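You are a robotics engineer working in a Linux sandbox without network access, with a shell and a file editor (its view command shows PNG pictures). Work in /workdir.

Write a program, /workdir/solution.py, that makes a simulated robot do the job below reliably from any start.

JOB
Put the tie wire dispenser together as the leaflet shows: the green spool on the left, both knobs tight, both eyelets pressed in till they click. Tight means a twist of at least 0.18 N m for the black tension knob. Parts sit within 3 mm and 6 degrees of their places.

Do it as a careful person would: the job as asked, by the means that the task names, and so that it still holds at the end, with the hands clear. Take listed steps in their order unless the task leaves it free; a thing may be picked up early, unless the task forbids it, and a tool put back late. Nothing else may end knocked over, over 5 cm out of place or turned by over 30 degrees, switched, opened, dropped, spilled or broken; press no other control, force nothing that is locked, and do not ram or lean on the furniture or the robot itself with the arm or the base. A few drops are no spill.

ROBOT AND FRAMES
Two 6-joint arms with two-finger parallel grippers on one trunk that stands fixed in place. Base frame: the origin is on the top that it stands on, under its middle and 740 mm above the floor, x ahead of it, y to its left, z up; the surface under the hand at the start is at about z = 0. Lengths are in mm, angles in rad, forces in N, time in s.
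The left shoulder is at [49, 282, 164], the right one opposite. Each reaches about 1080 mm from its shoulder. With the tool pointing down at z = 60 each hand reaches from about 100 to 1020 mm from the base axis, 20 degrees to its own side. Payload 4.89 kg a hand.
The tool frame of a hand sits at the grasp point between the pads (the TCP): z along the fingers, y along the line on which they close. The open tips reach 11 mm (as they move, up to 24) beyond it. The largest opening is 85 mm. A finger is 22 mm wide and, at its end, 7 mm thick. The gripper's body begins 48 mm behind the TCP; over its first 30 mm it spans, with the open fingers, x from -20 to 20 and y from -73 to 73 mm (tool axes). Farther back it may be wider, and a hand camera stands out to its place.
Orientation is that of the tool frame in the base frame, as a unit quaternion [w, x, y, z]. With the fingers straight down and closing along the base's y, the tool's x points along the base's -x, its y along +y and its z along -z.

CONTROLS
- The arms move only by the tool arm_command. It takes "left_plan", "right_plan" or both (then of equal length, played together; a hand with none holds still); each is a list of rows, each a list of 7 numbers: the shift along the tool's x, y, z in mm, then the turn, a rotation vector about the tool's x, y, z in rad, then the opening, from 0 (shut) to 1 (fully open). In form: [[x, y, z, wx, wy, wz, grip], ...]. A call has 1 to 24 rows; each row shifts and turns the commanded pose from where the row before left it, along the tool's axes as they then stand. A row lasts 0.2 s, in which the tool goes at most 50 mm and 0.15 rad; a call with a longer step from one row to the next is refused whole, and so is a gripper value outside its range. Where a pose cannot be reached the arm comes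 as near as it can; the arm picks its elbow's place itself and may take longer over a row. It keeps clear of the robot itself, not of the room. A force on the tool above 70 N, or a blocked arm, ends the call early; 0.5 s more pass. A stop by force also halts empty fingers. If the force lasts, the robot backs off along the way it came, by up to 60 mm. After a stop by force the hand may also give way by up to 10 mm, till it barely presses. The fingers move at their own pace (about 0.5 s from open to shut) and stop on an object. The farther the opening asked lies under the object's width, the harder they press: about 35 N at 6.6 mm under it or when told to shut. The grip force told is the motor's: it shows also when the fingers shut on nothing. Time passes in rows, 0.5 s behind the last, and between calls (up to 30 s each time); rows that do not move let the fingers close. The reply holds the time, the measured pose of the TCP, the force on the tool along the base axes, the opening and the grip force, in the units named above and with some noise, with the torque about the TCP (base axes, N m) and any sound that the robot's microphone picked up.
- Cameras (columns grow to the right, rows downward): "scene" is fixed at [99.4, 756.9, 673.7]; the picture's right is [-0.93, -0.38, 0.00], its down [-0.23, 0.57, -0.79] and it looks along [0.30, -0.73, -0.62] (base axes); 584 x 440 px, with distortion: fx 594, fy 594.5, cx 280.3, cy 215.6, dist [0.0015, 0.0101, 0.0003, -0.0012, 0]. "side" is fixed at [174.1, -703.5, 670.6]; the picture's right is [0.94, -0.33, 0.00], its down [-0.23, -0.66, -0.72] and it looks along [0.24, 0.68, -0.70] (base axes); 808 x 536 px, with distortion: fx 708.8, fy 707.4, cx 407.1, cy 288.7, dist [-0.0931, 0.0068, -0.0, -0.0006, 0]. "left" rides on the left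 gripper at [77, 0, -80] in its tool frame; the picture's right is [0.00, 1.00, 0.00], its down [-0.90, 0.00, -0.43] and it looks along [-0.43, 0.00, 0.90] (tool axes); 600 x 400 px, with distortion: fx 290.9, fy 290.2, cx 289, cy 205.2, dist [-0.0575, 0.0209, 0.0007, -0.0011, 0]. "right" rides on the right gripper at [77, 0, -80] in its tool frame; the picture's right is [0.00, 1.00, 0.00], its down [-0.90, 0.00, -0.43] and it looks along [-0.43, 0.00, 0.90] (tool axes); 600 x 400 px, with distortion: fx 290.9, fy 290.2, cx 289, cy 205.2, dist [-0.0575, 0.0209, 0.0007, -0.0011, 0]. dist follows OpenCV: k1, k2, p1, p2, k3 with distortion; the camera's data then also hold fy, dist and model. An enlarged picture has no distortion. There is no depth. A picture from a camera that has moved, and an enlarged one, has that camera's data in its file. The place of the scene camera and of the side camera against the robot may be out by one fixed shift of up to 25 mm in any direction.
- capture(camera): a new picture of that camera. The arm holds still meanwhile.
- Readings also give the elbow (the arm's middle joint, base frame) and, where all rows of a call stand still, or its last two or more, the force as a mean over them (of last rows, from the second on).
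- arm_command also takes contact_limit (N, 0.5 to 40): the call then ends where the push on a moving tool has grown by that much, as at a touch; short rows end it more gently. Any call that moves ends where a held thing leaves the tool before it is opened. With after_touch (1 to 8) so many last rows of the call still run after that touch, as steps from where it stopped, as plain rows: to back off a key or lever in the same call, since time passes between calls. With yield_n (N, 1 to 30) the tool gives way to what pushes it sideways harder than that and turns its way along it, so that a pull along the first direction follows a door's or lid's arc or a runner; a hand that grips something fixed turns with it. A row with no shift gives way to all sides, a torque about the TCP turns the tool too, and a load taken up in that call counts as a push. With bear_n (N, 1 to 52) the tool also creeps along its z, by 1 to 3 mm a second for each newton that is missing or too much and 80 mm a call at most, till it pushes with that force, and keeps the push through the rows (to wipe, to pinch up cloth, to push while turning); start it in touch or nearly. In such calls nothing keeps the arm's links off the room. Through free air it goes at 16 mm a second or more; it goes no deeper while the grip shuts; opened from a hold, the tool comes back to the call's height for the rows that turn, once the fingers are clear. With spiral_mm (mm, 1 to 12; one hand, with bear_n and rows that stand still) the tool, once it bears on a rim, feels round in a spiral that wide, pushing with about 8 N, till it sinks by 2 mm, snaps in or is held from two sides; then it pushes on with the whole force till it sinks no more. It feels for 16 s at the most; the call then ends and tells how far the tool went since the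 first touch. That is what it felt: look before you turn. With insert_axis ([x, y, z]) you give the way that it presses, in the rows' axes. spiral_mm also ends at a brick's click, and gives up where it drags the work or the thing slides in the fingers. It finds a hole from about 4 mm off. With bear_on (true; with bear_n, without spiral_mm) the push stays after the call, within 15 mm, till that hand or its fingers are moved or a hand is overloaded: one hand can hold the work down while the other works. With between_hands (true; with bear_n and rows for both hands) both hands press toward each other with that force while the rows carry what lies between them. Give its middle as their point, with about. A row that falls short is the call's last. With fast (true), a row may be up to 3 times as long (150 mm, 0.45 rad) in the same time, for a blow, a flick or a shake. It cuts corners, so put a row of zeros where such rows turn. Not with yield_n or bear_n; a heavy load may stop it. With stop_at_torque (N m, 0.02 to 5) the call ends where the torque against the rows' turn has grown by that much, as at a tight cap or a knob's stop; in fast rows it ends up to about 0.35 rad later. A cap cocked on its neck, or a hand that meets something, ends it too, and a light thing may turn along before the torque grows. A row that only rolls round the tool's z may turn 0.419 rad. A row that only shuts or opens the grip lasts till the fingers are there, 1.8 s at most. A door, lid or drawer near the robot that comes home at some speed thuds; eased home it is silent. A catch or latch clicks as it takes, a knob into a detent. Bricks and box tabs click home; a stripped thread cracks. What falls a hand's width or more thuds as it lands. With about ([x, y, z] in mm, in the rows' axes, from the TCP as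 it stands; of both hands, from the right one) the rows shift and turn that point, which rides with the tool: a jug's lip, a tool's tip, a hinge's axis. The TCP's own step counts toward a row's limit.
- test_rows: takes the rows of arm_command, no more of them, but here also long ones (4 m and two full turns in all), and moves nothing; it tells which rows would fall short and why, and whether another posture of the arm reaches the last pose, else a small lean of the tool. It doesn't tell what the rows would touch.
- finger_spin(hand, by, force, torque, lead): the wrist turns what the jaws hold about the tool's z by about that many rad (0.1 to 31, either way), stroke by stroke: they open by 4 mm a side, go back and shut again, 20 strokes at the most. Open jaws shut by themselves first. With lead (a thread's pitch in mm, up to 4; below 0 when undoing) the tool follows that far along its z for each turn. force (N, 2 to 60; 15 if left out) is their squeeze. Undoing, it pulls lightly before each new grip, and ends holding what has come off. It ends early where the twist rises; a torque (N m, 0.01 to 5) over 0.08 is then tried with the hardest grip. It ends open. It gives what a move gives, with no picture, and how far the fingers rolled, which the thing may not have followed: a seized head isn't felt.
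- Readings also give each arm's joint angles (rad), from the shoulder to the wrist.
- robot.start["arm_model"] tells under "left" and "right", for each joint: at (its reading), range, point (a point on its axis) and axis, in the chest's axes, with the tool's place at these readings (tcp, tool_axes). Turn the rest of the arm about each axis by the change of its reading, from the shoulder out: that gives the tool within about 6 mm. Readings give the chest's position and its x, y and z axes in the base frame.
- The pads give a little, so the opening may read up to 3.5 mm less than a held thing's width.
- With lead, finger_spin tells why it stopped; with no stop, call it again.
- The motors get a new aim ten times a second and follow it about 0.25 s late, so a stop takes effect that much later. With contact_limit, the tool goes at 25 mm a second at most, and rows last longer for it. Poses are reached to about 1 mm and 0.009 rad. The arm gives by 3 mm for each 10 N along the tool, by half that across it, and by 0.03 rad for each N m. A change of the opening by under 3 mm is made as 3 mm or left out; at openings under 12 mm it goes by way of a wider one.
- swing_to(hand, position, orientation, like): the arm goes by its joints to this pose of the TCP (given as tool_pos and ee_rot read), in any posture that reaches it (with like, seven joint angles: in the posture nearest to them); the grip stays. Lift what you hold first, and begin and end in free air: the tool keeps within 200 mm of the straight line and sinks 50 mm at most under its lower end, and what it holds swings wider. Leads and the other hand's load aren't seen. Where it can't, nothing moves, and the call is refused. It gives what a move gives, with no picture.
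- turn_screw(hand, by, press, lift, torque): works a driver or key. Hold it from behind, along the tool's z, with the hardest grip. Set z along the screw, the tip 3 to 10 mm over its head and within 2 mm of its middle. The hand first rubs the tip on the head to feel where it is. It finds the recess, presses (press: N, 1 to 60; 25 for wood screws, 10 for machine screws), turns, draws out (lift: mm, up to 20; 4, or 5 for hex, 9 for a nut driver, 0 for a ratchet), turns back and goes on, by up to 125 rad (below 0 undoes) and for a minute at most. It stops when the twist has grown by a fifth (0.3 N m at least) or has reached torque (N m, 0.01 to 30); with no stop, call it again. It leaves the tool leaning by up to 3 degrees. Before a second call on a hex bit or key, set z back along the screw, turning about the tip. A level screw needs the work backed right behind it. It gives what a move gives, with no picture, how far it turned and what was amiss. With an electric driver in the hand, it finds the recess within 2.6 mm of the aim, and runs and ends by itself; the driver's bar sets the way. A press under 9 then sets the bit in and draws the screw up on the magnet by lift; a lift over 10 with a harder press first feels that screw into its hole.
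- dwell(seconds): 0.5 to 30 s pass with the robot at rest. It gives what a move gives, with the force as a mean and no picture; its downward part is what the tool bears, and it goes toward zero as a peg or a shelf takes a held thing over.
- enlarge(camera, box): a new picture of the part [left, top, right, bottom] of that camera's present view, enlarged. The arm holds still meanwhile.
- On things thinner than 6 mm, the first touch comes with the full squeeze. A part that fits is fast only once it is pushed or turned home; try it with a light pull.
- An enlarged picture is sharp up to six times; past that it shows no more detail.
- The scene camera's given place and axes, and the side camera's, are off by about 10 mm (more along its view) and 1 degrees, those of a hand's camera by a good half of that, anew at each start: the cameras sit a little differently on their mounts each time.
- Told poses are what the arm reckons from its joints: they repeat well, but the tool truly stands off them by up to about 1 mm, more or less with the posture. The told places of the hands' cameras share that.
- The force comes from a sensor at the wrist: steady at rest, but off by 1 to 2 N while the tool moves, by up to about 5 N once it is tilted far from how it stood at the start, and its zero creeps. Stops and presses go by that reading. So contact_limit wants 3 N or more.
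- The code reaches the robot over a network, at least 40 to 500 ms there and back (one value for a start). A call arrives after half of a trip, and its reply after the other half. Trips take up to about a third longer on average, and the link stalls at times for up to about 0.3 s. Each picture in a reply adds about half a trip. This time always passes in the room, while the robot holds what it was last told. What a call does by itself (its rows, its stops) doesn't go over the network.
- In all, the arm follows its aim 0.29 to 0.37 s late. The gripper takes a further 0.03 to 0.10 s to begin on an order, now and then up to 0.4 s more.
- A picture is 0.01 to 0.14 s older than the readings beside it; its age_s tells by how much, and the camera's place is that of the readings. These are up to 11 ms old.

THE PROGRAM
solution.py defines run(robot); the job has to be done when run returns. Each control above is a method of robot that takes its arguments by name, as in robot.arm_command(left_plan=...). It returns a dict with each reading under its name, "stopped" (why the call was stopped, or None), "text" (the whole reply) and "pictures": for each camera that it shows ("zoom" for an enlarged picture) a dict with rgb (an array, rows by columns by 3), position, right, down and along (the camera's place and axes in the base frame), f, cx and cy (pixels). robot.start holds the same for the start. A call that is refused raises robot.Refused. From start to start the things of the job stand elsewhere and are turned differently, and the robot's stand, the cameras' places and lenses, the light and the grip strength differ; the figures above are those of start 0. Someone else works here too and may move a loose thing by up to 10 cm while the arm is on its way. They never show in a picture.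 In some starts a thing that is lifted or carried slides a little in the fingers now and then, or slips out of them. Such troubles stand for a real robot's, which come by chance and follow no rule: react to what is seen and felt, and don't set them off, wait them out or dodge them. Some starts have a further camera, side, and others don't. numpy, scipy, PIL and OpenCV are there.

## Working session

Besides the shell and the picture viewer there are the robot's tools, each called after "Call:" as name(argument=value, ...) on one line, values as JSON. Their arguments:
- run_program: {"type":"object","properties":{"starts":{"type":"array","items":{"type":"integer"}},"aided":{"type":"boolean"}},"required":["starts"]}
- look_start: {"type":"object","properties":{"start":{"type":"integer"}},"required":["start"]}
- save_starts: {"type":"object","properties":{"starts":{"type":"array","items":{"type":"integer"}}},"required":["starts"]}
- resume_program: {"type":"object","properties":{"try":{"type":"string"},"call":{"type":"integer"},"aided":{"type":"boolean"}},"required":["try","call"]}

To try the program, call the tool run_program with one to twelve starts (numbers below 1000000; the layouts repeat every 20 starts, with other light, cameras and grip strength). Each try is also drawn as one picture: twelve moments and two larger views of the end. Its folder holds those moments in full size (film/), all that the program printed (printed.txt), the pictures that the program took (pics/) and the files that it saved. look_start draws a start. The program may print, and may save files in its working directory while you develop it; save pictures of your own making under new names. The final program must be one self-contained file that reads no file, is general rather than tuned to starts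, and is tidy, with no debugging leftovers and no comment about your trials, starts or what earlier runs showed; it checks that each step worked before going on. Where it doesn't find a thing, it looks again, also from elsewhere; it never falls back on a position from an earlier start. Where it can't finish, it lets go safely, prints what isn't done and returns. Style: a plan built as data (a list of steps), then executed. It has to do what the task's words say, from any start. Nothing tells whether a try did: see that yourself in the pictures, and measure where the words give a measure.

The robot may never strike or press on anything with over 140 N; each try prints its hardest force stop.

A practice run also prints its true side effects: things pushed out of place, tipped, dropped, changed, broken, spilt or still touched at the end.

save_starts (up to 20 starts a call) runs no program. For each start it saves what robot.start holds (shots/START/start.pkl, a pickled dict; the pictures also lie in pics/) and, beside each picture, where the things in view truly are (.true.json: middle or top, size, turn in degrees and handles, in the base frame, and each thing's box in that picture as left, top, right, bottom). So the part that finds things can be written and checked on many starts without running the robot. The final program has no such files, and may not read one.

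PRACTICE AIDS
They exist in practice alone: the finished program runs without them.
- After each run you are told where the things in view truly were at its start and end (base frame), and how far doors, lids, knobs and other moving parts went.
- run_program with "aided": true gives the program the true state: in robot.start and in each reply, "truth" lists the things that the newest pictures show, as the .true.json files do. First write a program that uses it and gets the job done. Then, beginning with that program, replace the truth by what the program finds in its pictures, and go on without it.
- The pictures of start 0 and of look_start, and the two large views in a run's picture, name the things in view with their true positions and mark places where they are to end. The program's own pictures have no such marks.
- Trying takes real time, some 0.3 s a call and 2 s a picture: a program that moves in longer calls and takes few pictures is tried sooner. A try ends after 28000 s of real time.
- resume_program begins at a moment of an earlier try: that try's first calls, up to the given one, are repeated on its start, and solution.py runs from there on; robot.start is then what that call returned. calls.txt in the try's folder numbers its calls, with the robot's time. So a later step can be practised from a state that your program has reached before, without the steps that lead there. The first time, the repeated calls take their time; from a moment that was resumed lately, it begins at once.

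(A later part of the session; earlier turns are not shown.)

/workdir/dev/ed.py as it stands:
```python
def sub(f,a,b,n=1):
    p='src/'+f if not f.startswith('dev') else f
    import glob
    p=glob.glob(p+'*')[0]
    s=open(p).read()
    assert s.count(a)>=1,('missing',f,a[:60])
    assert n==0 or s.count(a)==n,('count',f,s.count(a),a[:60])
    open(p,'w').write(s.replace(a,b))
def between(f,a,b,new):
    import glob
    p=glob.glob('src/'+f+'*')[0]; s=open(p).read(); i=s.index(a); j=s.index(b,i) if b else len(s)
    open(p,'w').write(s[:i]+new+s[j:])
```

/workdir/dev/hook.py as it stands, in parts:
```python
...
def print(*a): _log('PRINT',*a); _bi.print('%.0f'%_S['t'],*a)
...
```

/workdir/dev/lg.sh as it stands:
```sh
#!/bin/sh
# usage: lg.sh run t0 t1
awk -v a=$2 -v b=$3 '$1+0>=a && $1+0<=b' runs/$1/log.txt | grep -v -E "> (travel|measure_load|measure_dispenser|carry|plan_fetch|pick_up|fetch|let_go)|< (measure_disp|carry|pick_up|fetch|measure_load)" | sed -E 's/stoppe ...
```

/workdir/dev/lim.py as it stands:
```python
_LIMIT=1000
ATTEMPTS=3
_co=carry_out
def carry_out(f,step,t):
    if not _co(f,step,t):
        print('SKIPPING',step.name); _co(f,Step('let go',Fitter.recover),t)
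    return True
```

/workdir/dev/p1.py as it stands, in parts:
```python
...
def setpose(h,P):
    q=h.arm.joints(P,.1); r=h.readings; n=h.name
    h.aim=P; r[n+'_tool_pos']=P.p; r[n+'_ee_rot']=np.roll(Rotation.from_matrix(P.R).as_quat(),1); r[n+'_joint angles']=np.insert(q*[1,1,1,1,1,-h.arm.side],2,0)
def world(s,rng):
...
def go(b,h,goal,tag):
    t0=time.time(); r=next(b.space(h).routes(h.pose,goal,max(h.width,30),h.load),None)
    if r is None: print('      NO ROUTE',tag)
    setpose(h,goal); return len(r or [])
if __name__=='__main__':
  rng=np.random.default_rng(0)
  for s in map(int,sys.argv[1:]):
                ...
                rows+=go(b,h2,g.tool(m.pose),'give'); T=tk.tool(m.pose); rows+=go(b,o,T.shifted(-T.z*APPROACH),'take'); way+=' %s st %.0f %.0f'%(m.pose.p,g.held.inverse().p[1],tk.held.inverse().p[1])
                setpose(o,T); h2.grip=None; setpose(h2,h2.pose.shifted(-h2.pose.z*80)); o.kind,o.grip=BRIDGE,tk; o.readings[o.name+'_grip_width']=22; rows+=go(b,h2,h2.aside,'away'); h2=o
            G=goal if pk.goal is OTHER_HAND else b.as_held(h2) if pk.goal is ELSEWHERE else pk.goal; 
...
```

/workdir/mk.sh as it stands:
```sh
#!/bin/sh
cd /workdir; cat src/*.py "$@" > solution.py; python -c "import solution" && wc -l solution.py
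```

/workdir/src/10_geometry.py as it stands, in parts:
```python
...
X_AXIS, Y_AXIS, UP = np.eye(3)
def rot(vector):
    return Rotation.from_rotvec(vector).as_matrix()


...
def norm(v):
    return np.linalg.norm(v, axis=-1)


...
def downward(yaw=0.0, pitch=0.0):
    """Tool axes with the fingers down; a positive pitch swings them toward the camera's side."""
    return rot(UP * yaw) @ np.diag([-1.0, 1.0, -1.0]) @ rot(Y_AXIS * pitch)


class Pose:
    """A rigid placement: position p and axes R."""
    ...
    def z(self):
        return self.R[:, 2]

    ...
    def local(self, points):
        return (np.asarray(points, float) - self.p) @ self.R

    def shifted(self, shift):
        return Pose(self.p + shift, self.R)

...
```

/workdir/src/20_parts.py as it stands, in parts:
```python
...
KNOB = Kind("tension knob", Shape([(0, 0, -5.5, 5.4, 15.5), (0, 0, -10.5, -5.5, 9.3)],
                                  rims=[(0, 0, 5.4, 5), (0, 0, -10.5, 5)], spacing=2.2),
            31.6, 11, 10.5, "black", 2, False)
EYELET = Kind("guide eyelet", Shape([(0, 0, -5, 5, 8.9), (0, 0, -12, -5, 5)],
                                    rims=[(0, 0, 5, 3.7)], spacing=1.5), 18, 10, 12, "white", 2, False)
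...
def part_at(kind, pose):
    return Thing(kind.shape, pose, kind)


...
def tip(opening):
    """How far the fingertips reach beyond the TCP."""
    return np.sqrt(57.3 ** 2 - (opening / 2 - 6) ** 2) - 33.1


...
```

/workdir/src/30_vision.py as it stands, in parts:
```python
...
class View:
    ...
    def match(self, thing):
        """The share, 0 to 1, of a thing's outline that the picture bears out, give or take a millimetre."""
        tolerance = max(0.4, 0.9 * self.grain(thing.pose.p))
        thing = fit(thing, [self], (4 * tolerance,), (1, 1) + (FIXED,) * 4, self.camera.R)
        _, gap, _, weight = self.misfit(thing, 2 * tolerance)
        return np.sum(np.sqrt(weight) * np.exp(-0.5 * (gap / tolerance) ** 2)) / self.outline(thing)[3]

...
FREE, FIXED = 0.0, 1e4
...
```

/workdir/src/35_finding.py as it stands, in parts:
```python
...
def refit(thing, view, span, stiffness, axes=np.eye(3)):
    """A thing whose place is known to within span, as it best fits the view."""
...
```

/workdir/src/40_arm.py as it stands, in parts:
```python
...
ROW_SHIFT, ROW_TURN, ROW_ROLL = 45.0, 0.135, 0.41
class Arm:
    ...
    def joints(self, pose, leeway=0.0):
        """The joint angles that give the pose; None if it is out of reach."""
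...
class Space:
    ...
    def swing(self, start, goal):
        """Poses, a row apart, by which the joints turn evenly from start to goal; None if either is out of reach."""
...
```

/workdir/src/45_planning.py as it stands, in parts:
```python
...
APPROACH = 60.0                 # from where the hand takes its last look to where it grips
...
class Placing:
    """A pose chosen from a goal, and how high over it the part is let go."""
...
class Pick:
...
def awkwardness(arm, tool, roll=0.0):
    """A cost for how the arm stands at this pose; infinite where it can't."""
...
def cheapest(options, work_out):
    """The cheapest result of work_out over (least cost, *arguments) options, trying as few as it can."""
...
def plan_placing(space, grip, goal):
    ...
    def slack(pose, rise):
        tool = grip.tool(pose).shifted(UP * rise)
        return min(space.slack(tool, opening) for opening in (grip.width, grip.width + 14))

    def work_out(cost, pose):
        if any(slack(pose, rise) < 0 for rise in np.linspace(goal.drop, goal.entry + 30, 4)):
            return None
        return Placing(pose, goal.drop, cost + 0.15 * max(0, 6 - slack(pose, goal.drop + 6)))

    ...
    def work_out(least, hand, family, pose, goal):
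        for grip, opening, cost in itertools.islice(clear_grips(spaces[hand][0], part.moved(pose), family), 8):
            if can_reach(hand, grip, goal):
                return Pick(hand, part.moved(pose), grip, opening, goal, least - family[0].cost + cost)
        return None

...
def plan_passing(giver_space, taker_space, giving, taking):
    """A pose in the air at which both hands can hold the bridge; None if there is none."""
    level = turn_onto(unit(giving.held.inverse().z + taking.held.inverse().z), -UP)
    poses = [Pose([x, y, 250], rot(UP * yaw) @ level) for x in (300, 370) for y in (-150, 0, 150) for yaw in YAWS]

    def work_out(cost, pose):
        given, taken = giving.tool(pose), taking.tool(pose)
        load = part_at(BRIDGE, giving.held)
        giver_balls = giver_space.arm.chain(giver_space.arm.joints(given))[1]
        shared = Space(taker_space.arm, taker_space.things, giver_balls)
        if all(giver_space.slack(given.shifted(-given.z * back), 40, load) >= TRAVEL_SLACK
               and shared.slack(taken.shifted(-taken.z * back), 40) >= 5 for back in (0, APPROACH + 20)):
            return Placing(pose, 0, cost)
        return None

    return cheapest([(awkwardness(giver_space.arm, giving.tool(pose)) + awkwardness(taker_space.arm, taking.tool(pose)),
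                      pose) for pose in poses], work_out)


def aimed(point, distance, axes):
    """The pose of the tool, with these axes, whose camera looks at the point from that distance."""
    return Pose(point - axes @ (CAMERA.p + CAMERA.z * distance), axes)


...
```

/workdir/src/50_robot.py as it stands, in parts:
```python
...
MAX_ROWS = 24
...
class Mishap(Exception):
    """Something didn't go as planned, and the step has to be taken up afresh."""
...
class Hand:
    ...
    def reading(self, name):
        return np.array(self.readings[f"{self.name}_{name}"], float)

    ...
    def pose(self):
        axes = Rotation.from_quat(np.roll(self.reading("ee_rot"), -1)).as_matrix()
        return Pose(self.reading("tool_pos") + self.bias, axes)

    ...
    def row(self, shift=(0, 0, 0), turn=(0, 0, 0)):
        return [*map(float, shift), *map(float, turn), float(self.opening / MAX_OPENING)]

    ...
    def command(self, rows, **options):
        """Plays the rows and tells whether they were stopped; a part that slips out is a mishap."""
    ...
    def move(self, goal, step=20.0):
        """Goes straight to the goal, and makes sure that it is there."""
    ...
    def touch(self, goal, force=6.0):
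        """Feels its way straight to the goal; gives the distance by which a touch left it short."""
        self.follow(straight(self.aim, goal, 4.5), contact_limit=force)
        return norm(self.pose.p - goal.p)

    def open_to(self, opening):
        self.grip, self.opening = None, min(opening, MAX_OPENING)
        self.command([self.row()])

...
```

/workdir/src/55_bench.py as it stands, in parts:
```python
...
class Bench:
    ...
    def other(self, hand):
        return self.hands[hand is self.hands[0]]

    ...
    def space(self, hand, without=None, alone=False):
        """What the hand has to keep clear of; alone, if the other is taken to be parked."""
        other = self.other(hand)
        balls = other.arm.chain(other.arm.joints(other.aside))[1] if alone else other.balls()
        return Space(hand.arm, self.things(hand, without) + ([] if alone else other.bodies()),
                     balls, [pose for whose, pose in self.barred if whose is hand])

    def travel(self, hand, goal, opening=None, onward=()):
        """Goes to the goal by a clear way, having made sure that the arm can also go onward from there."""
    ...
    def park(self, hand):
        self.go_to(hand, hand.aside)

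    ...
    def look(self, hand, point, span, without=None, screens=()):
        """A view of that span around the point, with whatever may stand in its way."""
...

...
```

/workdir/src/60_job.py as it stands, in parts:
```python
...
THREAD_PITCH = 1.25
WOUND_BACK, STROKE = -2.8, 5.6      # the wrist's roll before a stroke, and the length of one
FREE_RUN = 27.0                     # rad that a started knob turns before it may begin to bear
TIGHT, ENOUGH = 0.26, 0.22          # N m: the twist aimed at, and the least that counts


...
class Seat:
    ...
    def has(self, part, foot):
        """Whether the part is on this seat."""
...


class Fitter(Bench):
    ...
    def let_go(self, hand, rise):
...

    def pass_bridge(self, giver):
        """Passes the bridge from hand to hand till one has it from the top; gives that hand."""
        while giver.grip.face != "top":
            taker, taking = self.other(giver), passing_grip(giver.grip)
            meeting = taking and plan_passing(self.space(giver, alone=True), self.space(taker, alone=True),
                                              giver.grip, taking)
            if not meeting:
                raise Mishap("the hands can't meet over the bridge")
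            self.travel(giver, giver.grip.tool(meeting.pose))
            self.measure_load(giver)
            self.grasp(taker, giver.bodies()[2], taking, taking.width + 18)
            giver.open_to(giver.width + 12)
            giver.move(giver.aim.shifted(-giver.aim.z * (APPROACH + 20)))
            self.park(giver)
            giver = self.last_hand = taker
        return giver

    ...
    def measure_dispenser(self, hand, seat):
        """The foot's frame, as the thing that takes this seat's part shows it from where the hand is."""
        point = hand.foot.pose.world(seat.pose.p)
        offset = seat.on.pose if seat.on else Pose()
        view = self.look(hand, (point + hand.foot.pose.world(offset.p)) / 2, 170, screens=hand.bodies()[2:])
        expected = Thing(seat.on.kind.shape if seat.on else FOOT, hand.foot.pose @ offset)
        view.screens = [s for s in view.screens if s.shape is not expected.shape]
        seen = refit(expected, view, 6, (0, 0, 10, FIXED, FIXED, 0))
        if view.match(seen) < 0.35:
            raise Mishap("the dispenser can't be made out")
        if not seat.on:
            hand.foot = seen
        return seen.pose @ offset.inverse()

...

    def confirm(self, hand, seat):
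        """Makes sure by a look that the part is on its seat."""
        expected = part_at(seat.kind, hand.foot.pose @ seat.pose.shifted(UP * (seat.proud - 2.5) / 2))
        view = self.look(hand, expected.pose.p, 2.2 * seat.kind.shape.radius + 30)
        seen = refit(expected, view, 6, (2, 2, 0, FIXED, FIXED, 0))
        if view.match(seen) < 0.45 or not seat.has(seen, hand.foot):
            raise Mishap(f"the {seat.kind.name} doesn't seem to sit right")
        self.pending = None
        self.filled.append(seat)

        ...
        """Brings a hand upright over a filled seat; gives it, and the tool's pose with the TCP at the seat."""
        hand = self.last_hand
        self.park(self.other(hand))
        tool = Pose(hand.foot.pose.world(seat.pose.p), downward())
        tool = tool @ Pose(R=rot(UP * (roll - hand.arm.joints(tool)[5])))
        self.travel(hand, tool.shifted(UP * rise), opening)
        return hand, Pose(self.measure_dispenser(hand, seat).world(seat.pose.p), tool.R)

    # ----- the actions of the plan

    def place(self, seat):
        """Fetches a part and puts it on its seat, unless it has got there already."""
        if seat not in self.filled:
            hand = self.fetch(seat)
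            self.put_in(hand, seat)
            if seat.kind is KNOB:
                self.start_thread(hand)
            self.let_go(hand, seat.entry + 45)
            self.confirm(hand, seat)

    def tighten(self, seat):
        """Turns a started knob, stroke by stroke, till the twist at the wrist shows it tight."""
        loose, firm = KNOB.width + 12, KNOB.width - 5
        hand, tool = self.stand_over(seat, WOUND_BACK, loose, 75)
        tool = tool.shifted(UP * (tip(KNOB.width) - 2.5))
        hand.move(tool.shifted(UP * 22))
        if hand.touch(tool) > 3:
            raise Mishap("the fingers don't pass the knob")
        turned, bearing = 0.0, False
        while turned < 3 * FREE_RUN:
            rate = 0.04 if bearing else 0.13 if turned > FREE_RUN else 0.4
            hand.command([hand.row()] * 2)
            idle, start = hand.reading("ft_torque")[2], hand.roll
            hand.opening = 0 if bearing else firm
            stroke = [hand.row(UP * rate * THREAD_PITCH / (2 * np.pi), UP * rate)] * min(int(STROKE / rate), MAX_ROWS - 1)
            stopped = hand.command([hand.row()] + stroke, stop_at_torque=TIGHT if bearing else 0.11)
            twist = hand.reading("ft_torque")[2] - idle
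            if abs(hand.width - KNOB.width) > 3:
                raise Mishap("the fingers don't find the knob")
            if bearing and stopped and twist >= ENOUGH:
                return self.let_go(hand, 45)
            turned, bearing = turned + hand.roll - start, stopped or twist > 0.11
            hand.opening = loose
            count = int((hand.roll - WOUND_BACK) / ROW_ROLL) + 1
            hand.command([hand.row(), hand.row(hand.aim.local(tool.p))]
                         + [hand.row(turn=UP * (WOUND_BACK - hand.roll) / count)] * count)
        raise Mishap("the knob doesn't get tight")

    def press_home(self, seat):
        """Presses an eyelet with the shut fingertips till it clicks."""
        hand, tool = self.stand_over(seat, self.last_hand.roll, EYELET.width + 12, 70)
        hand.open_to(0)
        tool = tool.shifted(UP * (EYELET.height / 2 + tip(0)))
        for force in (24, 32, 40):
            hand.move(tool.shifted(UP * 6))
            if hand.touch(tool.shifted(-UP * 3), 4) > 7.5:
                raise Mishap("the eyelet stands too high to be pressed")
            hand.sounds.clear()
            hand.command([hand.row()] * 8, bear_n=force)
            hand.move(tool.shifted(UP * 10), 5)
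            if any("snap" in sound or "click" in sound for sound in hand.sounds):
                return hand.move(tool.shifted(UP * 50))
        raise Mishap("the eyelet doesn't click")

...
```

```bash
cd /workdir && cat > /tmp/e.py <<'EOF'
exec(open('dev/ed.py').read())
sub('60','''TIGHT, ENOUGH = 0.26, 0.22          # N m: the twist aimed at, and the least that counts
''','''BEARING, ENOUGH, TIGHT = 0.11, 0.22, 0.28   # N m: where it begins to bear, the least that counts, and the aim
''')
sub('60','''            giver.move(giver.aim.shifted(-giver.aim.z * (APPROACH + 20)))
''','''            for hand in (giver, taker):
                hand.move(hand.aim.shifted(-hand.aim.z * (APPROACH + 20)))
''')
between('60','    def confirm(self, hand, seat):','    # ----- the actions of the plan','''    def find_seated(self, hand, seat):
        """The seat's part as a look shows it; it is a mishap if it doesn't sit right."""
        expected = part_at(seat.kind, hand.foot.pose @ seat.pose.shifted(UP * (seat.proud - 2.5) / 2))
        view = self.look(hand, expected.pose.p, 2.2 * seat.kind.shape.radius + 30)
        view.screens = [screen for screen in view.screens if norm(screen.pose.p - expected.pose.p) > 5]
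        seen = refit(expected, view, 6, (2, 2, 0, FIXED, FIXED, 0))
        if view.match(seen) < 0.45 or not seat.has(seen, hand.foot):
            raise Mishap(f"the {seat.kind.name} doesn't seem to sit right")
        return seen

    def stand_over(self, seat):
        """Brings an open hand upright over a filled seat; gives it, and the tool's pose with the TCP at the seat."""
        hand = self.last_hand
        self.park(self.other(hand))
        tool = Pose(hand.foot.pose.world(seat.pose.p), downward())
        tool = tool @ Pose(R=rot(UP * (hand.roll - hand.arm.joints(tool)[5])))
        self.travel(hand, tool.shifted(UP * 75), seat.kind.width + 12)
        return hand, Pose([*self.find_seated(hand, seat).pose.p[:2], tool.p[2]], tool.R)

    def wind_back(self, hand, point):
        """Opens the fingers round a knob at the point and rolls the wrist back; gives the twist read at rest."""
        hand.opening, turn = KNOB.width + 12, WOUND_BACK - hand.roll
        count = int(abs(turn) / ROW_ROLL) + 1
        hand.command([hand.row(), hand.row(hand.aim.local(point))]
                     + [hand.row(turn=UP * turn / count)] * count + [hand.row()] * 2)
        return hand.reading("ft_torque")[2]

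    def draw_tight(self, hand, point):
        """Turns a knob that bears by small steps, with the hardest grip; tells whether the twist shows it tight."""
        idle, twist = self.wind_back(hand, point), 0
        hand.open_to(0)
        for _ in range(20):
            hand.command([hand.row(turn=UP * 0.06)] + [hand.row()] * 2)
            twist = max(twist, hand.reading("ft_torque")[2] - idle)
            if twist >= TIGHT:
                break
        return twist >= ENOUGH

''')
sub('60','''            self.confirm(hand, seat)
''','''            self.find_seated(hand, seat)
            self.pending = None
            self.filled.append(seat)
''')
between('60','    def tighten(self, seat):','    def press_home(self, seat):','''    def tighten(self, seat):
        """Runs a started knob down, stroke by stroke, and draws it tight."""
        hand, tool = self.stand_over(seat)
        tool = tool.shifted(UP * (tip(KNOB.width) - 2.5))
        hand.move(tool.shifted(UP * 22))
        if hand.touch(tool) > 3:
            raise Mishap("the fingers don't pass the knob")
        for stroke in range(12):
            rate = 0.4 if stroke < FREE_STROKES else 0.14
            self.wind_back(hand, tool.p)
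            hand.opening = KNOB.width - 5
            rows = [hand.row(UP * rate * THREAD_PITCH / (2 * np.pi), UP * rate)] * min(int(STROKE / rate), MAX_ROWS - 1)
            bears = hand.command([hand.row()] + rows, stop_at_torque=BEARING)
            if abs(hand.width - KNOB.width) > 3:
                raise Mishap("the fingers don't find the knob")
            if bears and self.draw_tight(hand, tool.p):
                return self.let_go(hand, 45)
        raise Mishap("the knob doesn't get tight")

''')
sub('60','''FREE_RUN = 27.0                     # rad that a started knob turns before it may begin to bear
''','''FREE_STROKES = 5                    # that a started knob takes before it may begin to bear
''')
sub('60','self.stand_over(seat, self.last_hand.roll, EYELET.width + 12, 70)','self.stand_over(seat)')
sub('60','''        if view.match(seen) < 0.35:
            raise Mishap("the dispenser''','''        if view.match(seen) < 0.27:
            raise Mishap("the dispenser''')
sub('dev/p1',"h2.readings[o.name" if False else "o.readings[o.name+'_grip_width']=22;","o.readings[o.name+'_grip_width']=22; setpose(o,T.shifted(-T.z*80));")
EOF
python /tmp/e.py && ./mk.sh dev/hook.py dev/lim.py && timeout 560 python dev/p1.py 4 5 7 2>&1 | tail -30
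```

```text
2057 solution.py
4 left brake pad    [178. 291.  18.] tilt 0   tau 29 lean 29 gc 1.0 play 18 cost 2.2 drop 3 direct 2.1s
4 right brake pad   [189. 374.  18.] tilt 0   tau -29 lean 29 gc 1.0 play 18 cost 3.1 drop 3 direct 2.3s
   handy 24 of 24
4 left knob started [ 213. -278.   25.] tilt 0   tau 14 lean 14 gc 0.0 play 18 cost 3.3 drop 0 stage 0.7s
   handy 24 of 24
4 right knob starte [ 215. -367.   25.] tilt 0   tau 29 lean 29 gc 0.0 play 18 cost 4.0 drop 0 stage 0.8s
      NO ROUTE away
4 guide bridge      [ 440. -371.   41.] tilt 66 l side tau 20 lean 34 gc 0.4 play 18 cost 4.0 drop 0 pass [300. 150. 250.] st 31 -25 1.5s
4 rows 654 cpu 11
5 right brake pad   [250. 412.  18.] tilt 0   tau 14 lean 14 gc 1.0 play 18 cost 2.2 drop 12 direct 2.1s
   handy 24 of 24
5 left knob started [ 224. -268.   25.] tilt 0   tau 14 lean 14 gc 0.0 play 18 cost 3.3 drop 0 stage 0.4s
5 guide bridge      [ 410. -346.   31.] tilt 74 l side tau 20 lean 27 gc 0.2 play 18 cost 3.5 drop 0 pass [ 370. -150.  250.] st 6 -45 0.5s
5 rows 536 cpu 7
7 left thrust colla [183. 353.   6.] tilt 0   tau -29 lean 29 gc 0.4 play 18 cost 2.5 drop 0 direct 1.5s
   handy 24 of 24
7 right knob starte [ 224. -260.   25.] tilt 0   tau 14 lean 14 gc 0.0 play 18 cost 3.3 drop 0 stage 0.5s
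7 guide bridge      [ 278. -437.   21.] tilt 82 l side tau 20 lean 25 gc 0.0 play 18 cost 3.3 drop 0 pass [300. 150. 250.] st 6 -45 0.7s
   handy 15 of 24
7 left eyelet set i [ 343. -188.   23.] tilt 89   tau 90 lean 14 gc 0.7 play 18 cost 12.8 drop 3 ELSEWHERE 1.9s
   handy 24 of 24
7 left eyelet set i [ 315. -190.   23.] tilt 89   tau 59 lean 29 gc 0.3 play 18 cost 6.3 drop 0 stage 5.8s
7 left eyelet set i [ 315. -190.   26.] tilt 0   tau 0 lean 0 gc 0.1 play 18 cost 0.1 drop 0 direct 6.2s
7 rows 656 cpu 12
```

```bash
cd /workdir && cat > dev/p3.py <<'EOF'
src=open('dev/p1.py').read()
src=src.replace("if r is None: print('      NO ROUTE',tag)","""if r is None:
        print('      NO ROUTE',tag); sp=b.space(h); o=b.other(h)
        print(h.name,h.pose.p,h.pose.z,h.arm.joints(h.pose,.1),'other',o.pose.p,o.pose.z,o.arm.joints(o.pose,.1))
        print('slack',sp.slack(h.pose,30,None,.1),sp.slack(goal,30,None,.1),[round(sp.slack(p,30,None,.1)) for p in sp.swing(h.pose,goal)])""")
exec(src)
EOF
python dev/p3.py 4 | tail -6
```

```text
4 right knob starte [ 215. -367.   25.] tilt 0   tau 29 lean 29 gc 0.0 play 18 cost 4.0 drop 0 stage 0.8s
      NO ROUTE away
right [377.   139.72 324.05] [-0.7  -0.12 -0.71] [0.71 0.77 0.57 0.63 1.2  1.96] other [220.34 159.81 314.65] [ 0.7   0.12 -0.71] [ 1.12 -0.56  2.3   2.    2.32  0.03]
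slack 15.0 15.0 [15, 15, 15, 15, 11, -1, -9, -14, -16, -14, -8, 1, 14, 15, 15, 15, 15, 15, 15, 15, 15, 15]
4 guide bridge      [ 440. -371.   41.] tilt 66 l side tau 20 lean 34 gc 0.4 play 18 cost 4.0 drop 0 pass [300. 150. 250.] st 31 -25 1.5s
4 rows 654 cpu 11
```

```bash
cd /workdir && cat > /tmp/e.py <<'EOF'
exec(open('dev/ed.py').read())
between('45','    return cheapest([(awkwardness(giver_space.arm, giving.tool(pose))','def aimed(','''    def cost(pose):
        """Lowest where each hand comes from its own side."""
        return sum(awkwardness(space.arm, grip.tool(pose)) + 2 * space.arm.side * grip.tool(pose).z[1]
                   for space, grip in ((giver_space, giving), (taker_space, taking)))

    return cheapest([(cost(pose), pose) for pose in poses], work_out)


''')
sub('45','''    def work_out(cost, pose):
        given, taken''','''    def work_out(least, pose):
        given, taken''')
sub('45','''            return Placing(pose, 0, cost)
        return None

    def cost''','''            return Placing(pose, 0, least)
        return None

    def cost''')
EOF
python /tmp/e.py; (python dev/p3.py 4 5 8 9 | grep -E "bridge|ROUTE|MEET|slack" &  python dev/p3.py 11 14 15 17 7| grep -E "bridge|ROUTE|MEET|slack"; wait)
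```

```text
4 guide bridge      [ 440. -371.   41.] tilt 66 l side tau 20 lean 34 gc 0.4 play 18 cost 4.0 drop 0 pass [ 300. -150.  250.] st 31 -25 0.9s
5 guide bridge      [ 410. -346.   31.] tilt 74 l side tau 20 lean 27 gc 0.2 play 18 cost 3.5 drop 0 pass [370.   0. 250.] st 6 -45 0.5s
8 guide bridge      [ 485. -305.   26.] tilt 83 l side tau 0 lean 6 gc 0.4 play 18 cost 3.5 drop 0 pass [370.   0. 250.] st 25 -25 0.5s
9 guide bridge      [ 481. -326.   41.] tilt 65 l side tau 20 lean 30 gc 0.9 play 18 cost 4.4 drop 0 pass [ 300. -150.  250.] st 32 -25 1.3s
11 guide bridge      [ 463. -357.   41.] tilt 65 l side tau 0 lean 23 gc 0.9 play 18 cost 4.2 drop 0 pass [300. 150. 250.] st -25 25 1.2s
14 guide bridge      [ 301. -415.   23.] tilt 81 l side tau 0 lean 11 gc 0.4 play 18 cost 3.5 drop 0 pass [ 300. -150.  250.] st 25 -25 0.6s
15 guide bridge      [ 471. -308.   41.] tilt 66 l side tau 20 lean 32 gc 0.4 play 18 cost 4.0 drop 0 pass [370.   0. 250.] st 31 -25 1.0s
17 guide bridge      [ 437. -418.   26.] tilt 83 l side tau 0 lean 6 gc 0.4 play 18 cost 3.5 drop 0 pass [ 300. -150.  250.] st 25 -25 0.6s
7 guide bridge      [ 278. -437.   21.] tilt 82 l side tau 20 lean 25 gc 0.0 play 18 cost 3.3 drop 0 pass [ 300. -150.  250.] st 6 -45 0.5s
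```

```bash
cd /workdir && sed -i 's/_LIMIT=1000/_LIMIT=1300/' dev/lim.py && ./mk.sh dev/hook.py dev/lim.py
```

```text
2061 solution.py
```

Call:
run_program(starts=[0,2,8,13], aided=true)

```text
start 0: the program ran to its end; ended at 941 s after 649 calls; force stops 0; side effects: none; picture: runs/015_start0/film.png
truly, at the start (base frame, mm): wire guide bridge middle [441.0, -330.0, 43.0], turned 173.0 degrees; cork brake pad middle [343.0, 210.0, 19.0], turned 18.0 degrees; green wire spool middle [469.0, 384.0, 39.0], turned 143.0 degrees; blue thrust collar middle [206.0, 305.0, 13.0], turned -90.0 degrees; cork brake pad middle [315.0, 297.0, 19.0], turned -16.0 degrees; bare wire spool middle [424.0, 212.0, 39.0], turned -23.0 degrees; blue thrust collar middle [267.0, 133.0, 20.0], turned 63.0 degrees; black tension knob middle [189.0, -202.0, 8.0], turned -110.0 degrees; white guide eyelet middle [413.0, -256.0, 23.0], turned -95.0 degrees; black tension knob middle [205.0, -318.0, 14.0], turned 121.0 degrees; white guide eyelet middle [323.0, -277.0, 23.0], turned 83.0 degrees; tie wire leaflet middle [633.0, 64.0, 133.0], turned -92.0 degrees; red dispenser foot middle [375.0, 30.0, 62.0], turned -90.0 degrees; tie wire work board middle [365.0, 30.0, 14.0], turned -90.0 degrees
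truly, at the end (base frame, mm): wire guide bridge middle [314.0, -169.0, 43.0], turned -150.0 degrees; cork brake pad middle [403.0, 78.0, 34.0], turned -8.0 degrees; green wire spool middle [403.0, 78.0, 64.0], turned 90.0 degrees; blue thrust collar middle [403.0, 78.0, 95.0], turned -111.0 degrees; cork brake pad middle [402.0, -19.0, 34.0], turned -48.0 degrees; bare wire spool middle [403.0, -18.0, 64.0], turned -48.0 degrees; blue thrust collar middle [402.0, -18.0, 95.0], turned 66.0 degrees; black tension knob middle [402.0, -18.0, 109.0], turned 54.0 degrees; white guide eyelet middle [352.0, -349.0, 23.0], turned -126.0 degrees; black tension knob middle [403.0, 78.0, 109.0], turned -72.0 degrees; white guide eyelet middle [341.0, 77.0, 39.0], turned 119.0 degrees; orange work t-shirt middle [354.0, 608.0, 40.0], its own corners (two of the hem, then the upper outer ends) [[357.0, 726.0, 7.0], [365.0, 590.0, 1.0], [247.0, 707.0, 5.0], [420.0, 687.0, 1.0]], the middle of its top edge [334.0, 479.0, 10.0], 13% lying open
582 guide bridge: the dispenser can't be made out
619 guide bridge: the dispenser can't be made out
656 guide bridge: the dispenser can't be made out
656 SKIPPING guide bridge
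696 left eyelet set in: the guide eyelet doesn't seem to sit right
707 left eyelet set in: the guide eyelet isn't where it was seen
793 left eyelet set in: the dispenser can't be made out
793 SKIPPING left eyelet set in
809 left eyelet clicked home: the guide eyelet doesn't seem to sit right
815 left eyelet clicked home: the guide eyelet doesn't seem to sit right
820 left eyelet clicked home: the guide eyelet doesn't seem to sit right
820 SKIPPING left eyelet clicked home
843 right eyelet set in: the dispenser can't be made out
875 right eyelet set in: the dispenser can't be made out
908 right eyelet set in: the dispenser can't be made out
908 SKIPPING right eyelet set in
922 right eyelet clicked home: the guide eyelet doesn't seem to sit right
927 right eyelet clicked home: the guide eyelet doesn't seem to sit right
932 right eyelet clicked home: the guide eyelet doesn't seem to sit right
932 SKIPPING right eyelet clicked home
941 The dispenser is put together.

start 2: the program ran to its end; ended at 1262 s after 681 calls; force stops 0; side effects: none; picture: runs/015_start2/film.png
truly, at the start (base frame, mm): wire guide bridge middle [435.0, -401.0, 27.0], turned -34.0 degrees; cork brake pad middle [192.0, 336.0, 19.0], turned 50.0 degrees; green wire spool middle [412.0, 284.0, 39.0], turned -14.0 degrees; blue thrust collar middle [314.0, 87.0, 20.0], turned 110.0 degrees; cork brake pad middle [303.0, 257.0, 19.0], turned -10.0 degrees; bare wire spool middle [422.0, 105.0, 39.0], turned -56.0 degrees; blue thrust collar middle [136.0, 211.0, 6.0], turned -145.0 degrees; black tension knob middle [137.0, -285.0, 8.0], turned 13.0 degrees; white guide eyelet middle [257.0, -265.0, 23.0], turned 123.0 degrees; black tension knob middle [180.0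, -361.0, 22.0], turned -53.0 degrees; white guide eyelet middle [290.0, -416.0, 23.0], turned 143.0 degrees; tie wire leaflet middle [591.0, -89.0, 133.0], turned -89.0 degrees; red dispenser foot middle [325.0, -70.0, 62.0], turned -90.0 degrees; tie wire work board middle [315.0, -70.0, 14.0], turned -90.0 degrees
truly, at the end (base frame, mm): wire guide bridge middle [367.0, 230.0, 43.0], turned -15.0 degrees; cork brake pad middle [352.0, -22.0, 34.0], turned 67.0 degrees; green wire spool middle [352.0, -22.0, 64.0], turned -55.0 degrees; cork brake pad middle [352.0, -118.0, 34.0], turned -45.0 degrees; bare wire spool middle [352.0, -118.0, 64.0], turned -90.0 degrees; blue thrust collar middle [352.0, -22.0, 95.0], turned -167.0 degrees; white guide eyelet middle [344.0, -250.0, 23.0], turned 141.0 degrees; black tension knob middle [352.0, -22.0, 109.0], turned -152.0 degrees; white guide eyelet middle [290.0, -416.0, 23.0], turned 143.0 degrees; orange work t-shirt middle [304.0, 508.0, 40.0], its own corners (two of the hem, then the upper outer ends) [[307.0, 626.0, 7.0], [315.0, 490.0, 1.0], [197.0, 607.0, 5.0], [370.0, 587.0, 1.0]], the middle of its top edge [284.0, 379.0, 10.0], 13% lying open
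257 bare spool on the right: the bare spool has been moved
271 bare spool on the right: the bare spool isn't where it was seen
824 guide bridge: the guide bridge isn't where it was seen
854 guide bridge: the guide bridge isn't where it was seen
939 guide bridge: the dispenser can't be made out
939 SKIPPING guide bridge
988 left eyelet set in: the dispenser can't be made out
1030 left eyelet set in: the dispenser can't be made out
1073 left eyelet set in: the dispenser can't be made out
1073 SKIPPING left eyelet set in
1093 left eyelet clicked home: the guide eyelet doesn't seem to sit right
1100 left eyelet clicked home: the guide eyelet doesn't seem to sit right
1107 left eyelet clicked home: the guide eyelet doesn't seem to sit right
1107 SKIPPING left eyelet clicked home
1138 right eyelet set in: the dispenser can't be made out
1178 right eyelet set in: the dispenser can't be made out
1219 right eyelet set in: the dispenser can't be made out
1219 SKIPPING right eyelet set in
1237 right eyelet clicked home: the guide eyelet doesn't seem to sit right
1244 right eyelet clicked home: the guide eyelet doesn't seem to sit right
1251 right eyelet clicked home: the guide eyelet doesn't seem to sit right
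1251 SKIPPING right eyelet clicked home
1261 The dispenser is put together.

start 8: the program ran to its end; ended at 1119 s after 650 calls; force stops 0; side effects: none; picture: runs/015_start8/film.png
truly, at the start (base frame, mm): wire guide bridge middle [486.0, -330.0, 22.0], turned 2.0 degrees; cork brake pad middle [259.0, 114.0, 19.0], turned -128.0 degrees; green wire spool middle [494.0, 367.0, 39.0], turned 176.0 degrees; blue thrust collar middle [270.0, 221.0, 20.0], turned 75.0 degrees; cork brake pad middle [342.0, 167.0, 19.0], turned -33.0 degrees; bare wire spool middle [413.0, 180.0, 39.0], turned 176.0 degrees; blue thrust collar middle [337.0, 408.0, 20.0], turned 108.0 degrees; black tension knob middle [243.0, -193.0, 22.0], turned 82.0 degrees; white guide eyelet middle [366.0, -117.0, 23.0], turned 120.0 degrees; black tension knob middle [186.0, -239.0, 8.0], turned -57.0 degrees; white guide eyelet middle [315.0, -297.0, 23.0], turned -79.0 degrees; tie wire leaflet middle [629.0, 48.0, 133.0], turned -90.0 degrees; red dispenser foot middle [375.0, 30.0, 62.0], turned -90.0 degrees; tie wire work board middle [365.0, 30.0, 14.0], turned -90.0 degrees; orange work t-shirt middle [354.0, 608.0, 40.0], its own corners (two of the hem, then the upper outer ends) [[357.0, 726.0, 7.0], [365.0, 590.0, 1.0], [247.0, 707.0, 5.0], [420.0, 687.0, 1.0]], the middle of its top edge [334.0, 479.0, 10.0], 13% lying open
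truly, at the end (base frame, mm): wire guide bridge middle [374.0, 231.0, 43.0], turned -15.0 degrees; cork brake pad middle [402.0, 78.0, 34.0], turned -113.0 degrees; green wire spool middle [402.0, 78.0, 64.0], turned 125.0 degrees; blue thrust collar middle [402.0, -18.0, 95.0], turned 39.0 degrees; cork brake pad middle [402.0, -18.0, 34.0], turned -120.0 degrees; bare wire spool middle [402.0, -18.0, 64.0], turned 148.0 degrees; blue thrust collar middle [403.0, 78.0, 95.0], turned 60.0 degrees; black tension knob middle [402.0, -18.0, 109.0], turned -148.0 degrees; white guide eyelet middle [366.0, -117.0, 23.0], turned 120.0 degrees; black tension knob middle [402.0, 78.0, 109.0], turned 95.0 degrees; white guide eyelet middle [352.0, -8.0, 39.0], turned -138.0 degrees; orange work t-shirt middle [354.0, 608.0, 40.0], its own corners (two of the hem, then the upper outer ends) [[357.0, 726.0, 7.0], [365.0, 590.0, 1.0], [247.0, 707.0, 5.0], [420.0, 687.0, 1.0]], the middle of its top edge [334.0, 479.0, 10.0], 13% lying open
212 green spool on the left: the green spool can't be made out in the fingers
762 guide bridge: the dispenser can't be made out
807 guide bridge: the dispenser can't be made out
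849 guide bridge: the guide bridge is no longer in the left hand
849 SKIPPING guide bridge
883 left eyelet set in: the dispenser can't be made out
923 left eyelet set in: the dispenser can't be made out
962 left eyelet set in: the dispenser can't be made out
962 SKIPPING left eyelet set in
980 left eyelet clicked home: the guide eyelet doesn't seem to sit right
987 left eyelet clicked home: the guide eyelet doesn't seem to sit right
994 left eyelet clicked home: the guide eyelet doesn't seem to sit right
994 SKIPPING left eyelet clicked home
1021 right eyelet set in: the dispenser can't be made out
1068 right eyelet set in: the guide eyelet doesn't seem to sit right
1090 right eyelet set in: the guide eyelet isn't where it was seen
1090 SKIPPING right eyelet set in
1096 right eyelet clicked home: the guide eyelet doesn't seem to sit right
1102 right eyelet clicked home: the guide eyelet doesn't seem to sit right
1109 right eyelet clicked home: the guide eyelet doesn't seem to sit right
1109 SKIPPING right eyelet clicked home
1119 The dispenser is put together.

start 13: the program ran to its end; ended at 966 s after 675 calls; force stops 0; side effects: none; picture: runs/015_start13/film.png
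truly, at the start (base frame, mm): wire guide bridge middle [392.0, -427.0, 43.0], turned 168.0 degrees; cork brake pad middle [149.0, 91.0, 12.0], turned -56.0 degrees; green wire spool middle [456.0, 371.0, 39.0], turned -15.0 degrees; blue thrust collar middle [128.0, 168.0, 6.0], turned 125.0 degrees; cork brake pad middle [243.0, 348.0, 19.0], turned 1.0 degrees; bare wire spool middle [346.0, 175.0, 39.0], turned 116.0 degrees; blue thrust collar middle [218.0, 9.0, 20.0], turned 69.0 degrees; black tension knob middle [142.0, -227.0, 8.0], turned -154.0 degrees; white guide eyelet middle [215.0, -137.0, 23.0], turned 112.0 degrees; black tension knob middle [198.0, -309.0, 22.0], turned 14.0 degrees; white guide eyelet middle [252.0, -319.0, 23.0], turned 81.0 degrees; tie wire leaflet middle [593.0, -60.0, 133.0], turned -92.0 degrees; red dispenser foot middle [325.0, -20.0, 62.0], turned -90.0 degrees; tie wire work board middle [315.0, -20.0, 14.0], turned -90.0 degrees
truly, at the end (base frame, mm): wire guide bridge middle [345.0, -201.0, 43.0], turned -165.0 degrees; cork brake pad middle [353.0, 27.0, 34.0], turned -92.0 degrees; green wire spool middle [353.0, 28.0, 64.0], turned -66.0 degrees; blue thrust collar middle [353.0, 28.0, 95.0], turned 115.0 degrees; cork brake pad middle [352.0, -69.0, 34.0], turned -17.0 degrees; bare wire spool middle [353.0, -69.0, 64.0], turned 92.0 degrees; blue thrust collar middle [353.0, -68.0, 95.0], turned 69.0 degrees; black tension knob middle [352.0, -69.0, 109.0], turned -1.0 degrees; white guide eyelet middle [366.0, 180.0, 23.0], turned 124.0 degrees; black tension knob middle [352.0, 27.0, 109.0], turned 173.0 degrees; white guide eyelet middle [275.0, -69.0, 39.0], turned 91.0 degrees; orange work t-shirt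 middle [304.0, 558.0, 40.0], its own corners (two of the hem, then the upper outer ends) [[307.0, 676.0, 7.0], [315.0, 540.0, 1.0], [197.0, 657.0, 5.0], [370.0, 637.0, 1.0]], the middle of its top edge [284.0, 429.0, 10.0], 13% lying open
234 right thrust collar: the fingers missed the thrust collar
244 right thrust collar: the thrust collar isn't where it was seen
638 guide bridge: the dispenser can't be made out
676 guide bridge: the dispenser can't be made out
714 guide bridge: the dispenser can't be made out
714 SKIPPING guide bridge
782 left eyelet set in: the dispenser can't be made out
812 left eyelet set in: the dispenser can't be made out
844 left eyelet set in: the dispenser can't be made out
844 SKIPPING left eyelet set in
856 left eyelet clicked home: the guide eyelet doesn't seem to sit right
861 left eyelet clicked home: the guide eyelet doesn't seem to sit right
867 left eyelet clicked home: the guide eyelet doesn't seem to sit right
867 SKIPPING left eyelet clicked home
896 right eyelet set in: the guide eyelet doesn't seem to sit right
905 right eyelet set in: the guide eyelet isn't where it was seen
934 right eyelet set in: the dispenser can't be made out
934 SKIPPING right eyelet set in
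949 right eyelet clicked home: the guide eyelet doesn't seem to sit right
953 right eyelet clicked home: the guide eyelet doesn't seem to sit right
958 right eyelet clicked home: the guide eyelet doesn't seem to sit right
958 SKIPPING right eyelet clicked home
966 The dispenser is put together.
```

```bash
cd /workdir; grep -n "> draw_tight" runs/015_start*/log.txt | cut -c1-80; dev/lg.sh 015_start0 525 585 200
```

```text
runs/015_start0/log.txt:479: 408.1   > draw_tight right [403.1  77.6 132.6]
runs/015_start0/log.txt:588: 538.0   > draw_tight right [403.1 -18.8 132.6]
runs/015_start13/log.txt:507: 429.8   > draw_tight right [352.1  27.3 132.9]
runs/015_start13/log.txt:657: 596.4   > draw_tight right [352.  -69.1 132.9]
runs/015_start2/log.txt:525: 592.2   > draw_tight right [352.  -22.4 133.1]
runs/015_start2/log.txt:673: 795.4   > draw_tight right [ 352.3 -118.5  133.2]
runs/015_start8/log.txt:538: 532.0   > draw_tight right [402.6  78.4 132.1]
runs/015_start8/log.txt:650: 680.9   > draw_tight right [402.9 -18.  132.1]
 526.0 c346 R 12 [403.7 -18.4 131.4] F [0. 0.1 -0.3] w 43.2 g 0.0 j6 -2.81 
 526.0 < wind_back 0.02
 532.1 c347 R 24 {'stop_at_torque': 0.11} [401.6 -18.7 131. ] F [-6. -0.1 0.4] w 31.2 g 19.7 j6 0.42 
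 532.1 > wind_back right [403.1 -18.8 132.6]
 535.8 c348 R 12 [403.7 -18.3 132.4] F [0.1 -0.6 0.3] w 43.2 g 0.2 j6 -2.80 
 535.8 < wind_back 0.01
 538.0 c349 R 24 {'stop_at_torque': 0.11} [403.5 -18.6 132.6] F [-0.1 -0.4 0.6] Tz -0.090 w 31.5 g 20.5 j6 -2.24 STOP6 the torque grew by the amount asked; 
 538.0 > draw_tight right [403.1 -18.8 132.6]
 538.0 > wind_back right [403.1 -18.8 132.6]
 540.1 c350 R 6 [403.5 -18.5 132.4] F [0.7 -0.1 0.6] w 43.5 g 0.0 j6 -2.81 
 540.1 < wind_back 0.01
 541.8 c351 R 1 [403.3 -17.9 132.7] F [-0.8 2.9 0.7] w 31.5 g 34.9 j6 -2.81 
 543.1 c352 R 3 [403.3 -18. 132.7] F [-0.9 3.2 0.6] Tz 0.060 w 31.5 g 35.0 j6 -2.75 
 544.4 c353 R 3 [403.3 -18.1 132.7] F [-1. 3.9 0. ] Tz 0.110 w 31.5 g 34.9 j6 -2.69 
 545.7 c354 R 3 [403.3 -18.1 132.7] F [-0.4 0.2 -0.3] Tz 0.120 w 31.5 g 35.1 j6 -2.63 
 547.0 c355 R 3 [403.3 -18.2 132.7] F [0.4 -0.3 1.3] Tz 0.170 w 31.5 g 34.5 j6 -2.57 
 548.3 c356 R 3 [403.3 -18.3 132.6] F [0.2 -0.4 0.4] Tz 0.160 w 31.5 g 34.9 j6 -2.51 
 549.6 c357 R 3 [403.3 -18.3 132.6] F [0.2 -1. 2.2] Tz 0.070 w 31.2 g 34.8 j6 -2.44 
 550.9 c358 R 3 [403.3 -18.4 132.6] F [0.6 0.5 -0.3] Tz 0.190 w 31.2 g 34.5 j6 -2.39 
 552.2 c359 R 3 [403.2 -18.5 132.6] F [0.7 -1.2 -0.1] Tz 0.150 w 30.8 g 35.1 j6 -2.33 
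 553.5 c360 R 3 [403.2 -18.5 132.6] F [0.7 0.1 0.6] Tz 0.260 w 30.8 g 34.7 j6 -2.27 
 554.8 c361 R 3 [403.2 -18.6 132.6] F [0.9 -1.7 0.6] Tz 0.280 w 30.8 g 34.9 j6 -2.22 
 556.1 c362 R 3 [403.3 -18.7 132.5] F [1.5 0.3 -0.4] Tz 0.320 w 30.8 g 34.6 j6 -2.15 
 556.1 < draw_tight True
 557.2 c363 R 1 [403.3 -18.7 132.4] F [0.4 -0.1 -0.4] w 43.2 g 0.1 j6 -2.15 
 558.7 c364 R 4 [403. -19. 177.6] F [0.4 0.2 -0.3] w 43.2 g 0.1 j6 -2.15 
 558.7 > place <seat guide bridge +0>
 558.7 > inspect right <guide bridge [441.3 -331.5 67.2]>
 561.8 c366 R 10 [443.6 -332.2 254.2] F [-0.1 0.2 0.4] w 85.2 g 0.0 j6 -2.10 
 561.8 #076 recognise <guide bridge [441.1 -331.2 65. ] z[-0.138 0.023 0.99 ]> -> <guide bridge [441.6 -330.1 66.4] z[-0.01 -0.101 0.995]> m 0.99 err [0.9 2.4 -1.5] tilt 6/0 0.5s
 565.6 c369 R 10 [398.1 -408.4 229.7] F [-0.3 -0.2 0.8] w 85.2 g 0.0 j6 -1.63 
 565.6 #077 recognise <guide bridge [442.1 -329.1 65. ] z[-0.138 0.023 0.99 ]> -> <guide bridge [441.7 -330.1 66.9]> m 0.86 0.89 err [0.7 -0.1 -1.1] tilt 0/0 1.3s
 565.6 < inspect <guide bridge [441.2 -331. 68.2]>
 565.6 < plan_fetch <pick right <top tau 0 held [0. 0. 20.] z[0. 0. -1.]> open 40 <goal [332.8 30.6 84.1]> cost 0.0>
 565.6 > grasp right <guide bridge [441.2 -331. 68.2]> <top tau 0 held [0. 0. 20.] z[0. 0. -1.]> 40 <guide bridge [441.2 -331. 68.2]>
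 570.5 c372 R 11 [441.3 -331.1 148.1] F [-0.1 0.1 -0.1] w 39.5 g 0.1 j6 0.01 
 570.5 #078 refit <guide bridge [441.2 -331. 68.2]> -> <guide bridge [440.9 -329.8 68.2]> m 0.93 err [-0.1 0.2 0.2] tilt 0/0 0.1s
 571.9 c374 R 2 [440.6 -329.4 109.3] F [-0.2 -0.4 0.8] w 39.5 g 0.0 j6 0.02 
 573.6 c375 R 5 {'CL': 6.0} [440.9 -329.3 88.2] F [0.4 -0.1 0.6] w 39.5 g 0.0 j6 0.02 
 574.7 c376 R 1 [440.8 -329.3 88.4] F [0.4 -0.1 1. ] w 22.0 g 34.4 j6 0.02 
 576.6 c377 R 6 {'CL': 6.5} [440.4 -329.2 113.4] F [0.1 0.1 -1.2] w 22.0 g 34.6 j6 0.02 
 576.6 > put_in right <seat guide bridge +0>
 576.6 > hover right <goal [332.8 30.6 84.1]>
 582.3 c379 R 21 [332.8 31.2 134.6] F [0.2 0.1 -1.2] w 22.0 g 34.7 j6 -0.79 
 582.3 < hover <placing [332.8 30.6 84.1] drop 0>
 582.3 #079 fit_held <guide bridge [332.7 30.8 114.7] z[-0.001 0.007 1. ]> -> <guide bridge [332.2 31. 113.5] z[-0.001 0.007 1. ]> m 0.96 err [-0.8 -0.2 -0.5] tilt 0/0 0.4s
 582.3 #080 refit <thing [376.9 29.3 14.3]> -> <thing [374.8 29.4 14.3]> m 0.04 0.1s
 582.3 ! Mishap the dispenser can't be made out
 582.3 ! Mishap the dispenser can't be made out
 582.3 ! Mishap the dispenser can't be made out
 582.3 PRINT guide bridge: the dispenser can't be made out
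 582.3 > recover
 584.1 c382 L 1 [370.3 559.7 399.2] F [1.1 -0.1 -0.9] w 85.2 g 0.0 j6 -0.83 
```

```bash
cd /workdir && cat dev/m.py dev/ld.py; python dev/m.py 015_start0 79 80 75 74; for r in 0 2 8 13; do awk '/> draw_tight/{p=1;printf "\n"} p&&/ R 3 | L 3 /{for(i=1;i<=NF;i++) if($i=="Tz") printf "%s ",$(i+1)} /< draw_tight/{p=0; printf "%s",$NF}' runs/015_start$r/log.txt; done
```

```text
import sys,cv2,numpy as np
d=sys.argv[1]; ims=[cv2.resize(cv2.imread(f'runs/{d}/v{int(n):03d}.jpg'),(600,400)) for n in sys.argv[2:]]
c=2 if len(ims)<=4 else 3
while len(ims)%c: ims.append(np.zeros_like(ims[0]))
im=np.vstack([np.hstack(ims[i:i+c]) for i in range(0,len(ims),c)])
if c==3: im=cv2.resize(im,None,fx=.75,fy=.75,interpolation=cv2.INTER_AREA)
cv2.imwrite('v/m.jpg',im,[1,88])
import pickle,sys,glob,time,re
for f in sorted(glob.glob('/workdir/src/*.py')): exec(compile(open(f).read(),f,'exec'))
np.set_printoptions(precision=2,suppress=True,linewidth=200)
class _U(pickle.Unpickler):
    def persistent_load(s,p):
        k=p[0]
        if k=='K': return s.K[p[1]]
        if k=='S': return s.K[p[1]].shape
        if k=='G': return globals()[p[1]]
        if k=='N': return Shape(p[1],p[2],spacing=p[3])
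        if k=='P': return Pose(p[1],p[2])
        if k=='T': return Thing(p[1],p[2],p[3])
        if k=='V':
            pic=dict(p[1]); pic['rgb']=cv2.imdecode(pic['rgb'],1); v=View(pic,Pose(*p[2]),p[3],p[4]); v.tool=p[5]; v.picture=pic; v.mount=Pose(*p[2]); v.reference=p[3]; return v
def ld(run,n):
    u=_U(open(f'/workdir/runs/{run}/v{n:03d}.pkl','rb')); u.K=KINDS if run>'014' else (GREEN_SPOOL,BARE_SPOOL,PAD,COLLAR,KNOB,EYELET,BRIDGE); return u.load()
def draw(v,things,text=''):
    im=(255*(v.picture['rgb'][...,::-1]/255.)**.7).astype(np.uint8).copy()
    for t in things:
        for u in v.outline(t)[1]: cv2.circle(im,tuple((u*16).astype(int)),18,(0,255,0),-1,cv2.LINE_AA,4)
    cv2.putText(im,text,(4,24),0,.7,(0,255,255),2); return im
def save(ims,c=2):
    ims=[cv2.resize(i,(600,400)) for i in ims]
    while len(ims)%c: ims.append(np.zeros_like(ims[0]))
    im=np.vstack([np.hstack(ims[i:i+c]) for i in range(0,len(ims),c)])
    if c==3: im=cv2.resize(im,None,fx=.75,fy=.75,interpolation=cv2.INTER_AREA)
    cv2.imwrite('/workdir/v/m.jpg',im,[1,88])
def err(t,truth):
    L=[x for x in truth if (t.kind.name.split()[-1] if t.kind else 'foot') in x['name'] and 'centre' in x]
    if not L: return np.full(3,np.nan)
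    c=t.middle if t.kind else t.pose.p+[0,0,48]
    return min((c-x['centre'] for x in L),key=norm)

0.080 0.070 0.130 0.240 0.180 0.300 True
0.060 0.110 0.120 0.170 0.160 0.070 0.190 0.150 0.260 0.280 0.320 True
0.070 0.070 0.060 0.130 0.070 0.210 0.170 0.170 0.230 0.240 0.330 True
0.090 0.070 0.110 0.130 0.160 0.150 0.310 True
0.090 0.100 0.150 0.180 0.130 0.130 0.110 0.080 0.230 0.290 True
0.070 0.090 0.150 0.100 0.110 0.240 0.210 0.230 0.320 True
0.090 0.090 0.120 0.110 0.170 0.200 0.240 0.230 0.200 0.140 0.160 0.240 0.250 0.380 True
0.040 0.110 0.100 0.150 0.190 0.170 0.260 0.240 0.290 0.340 True
```

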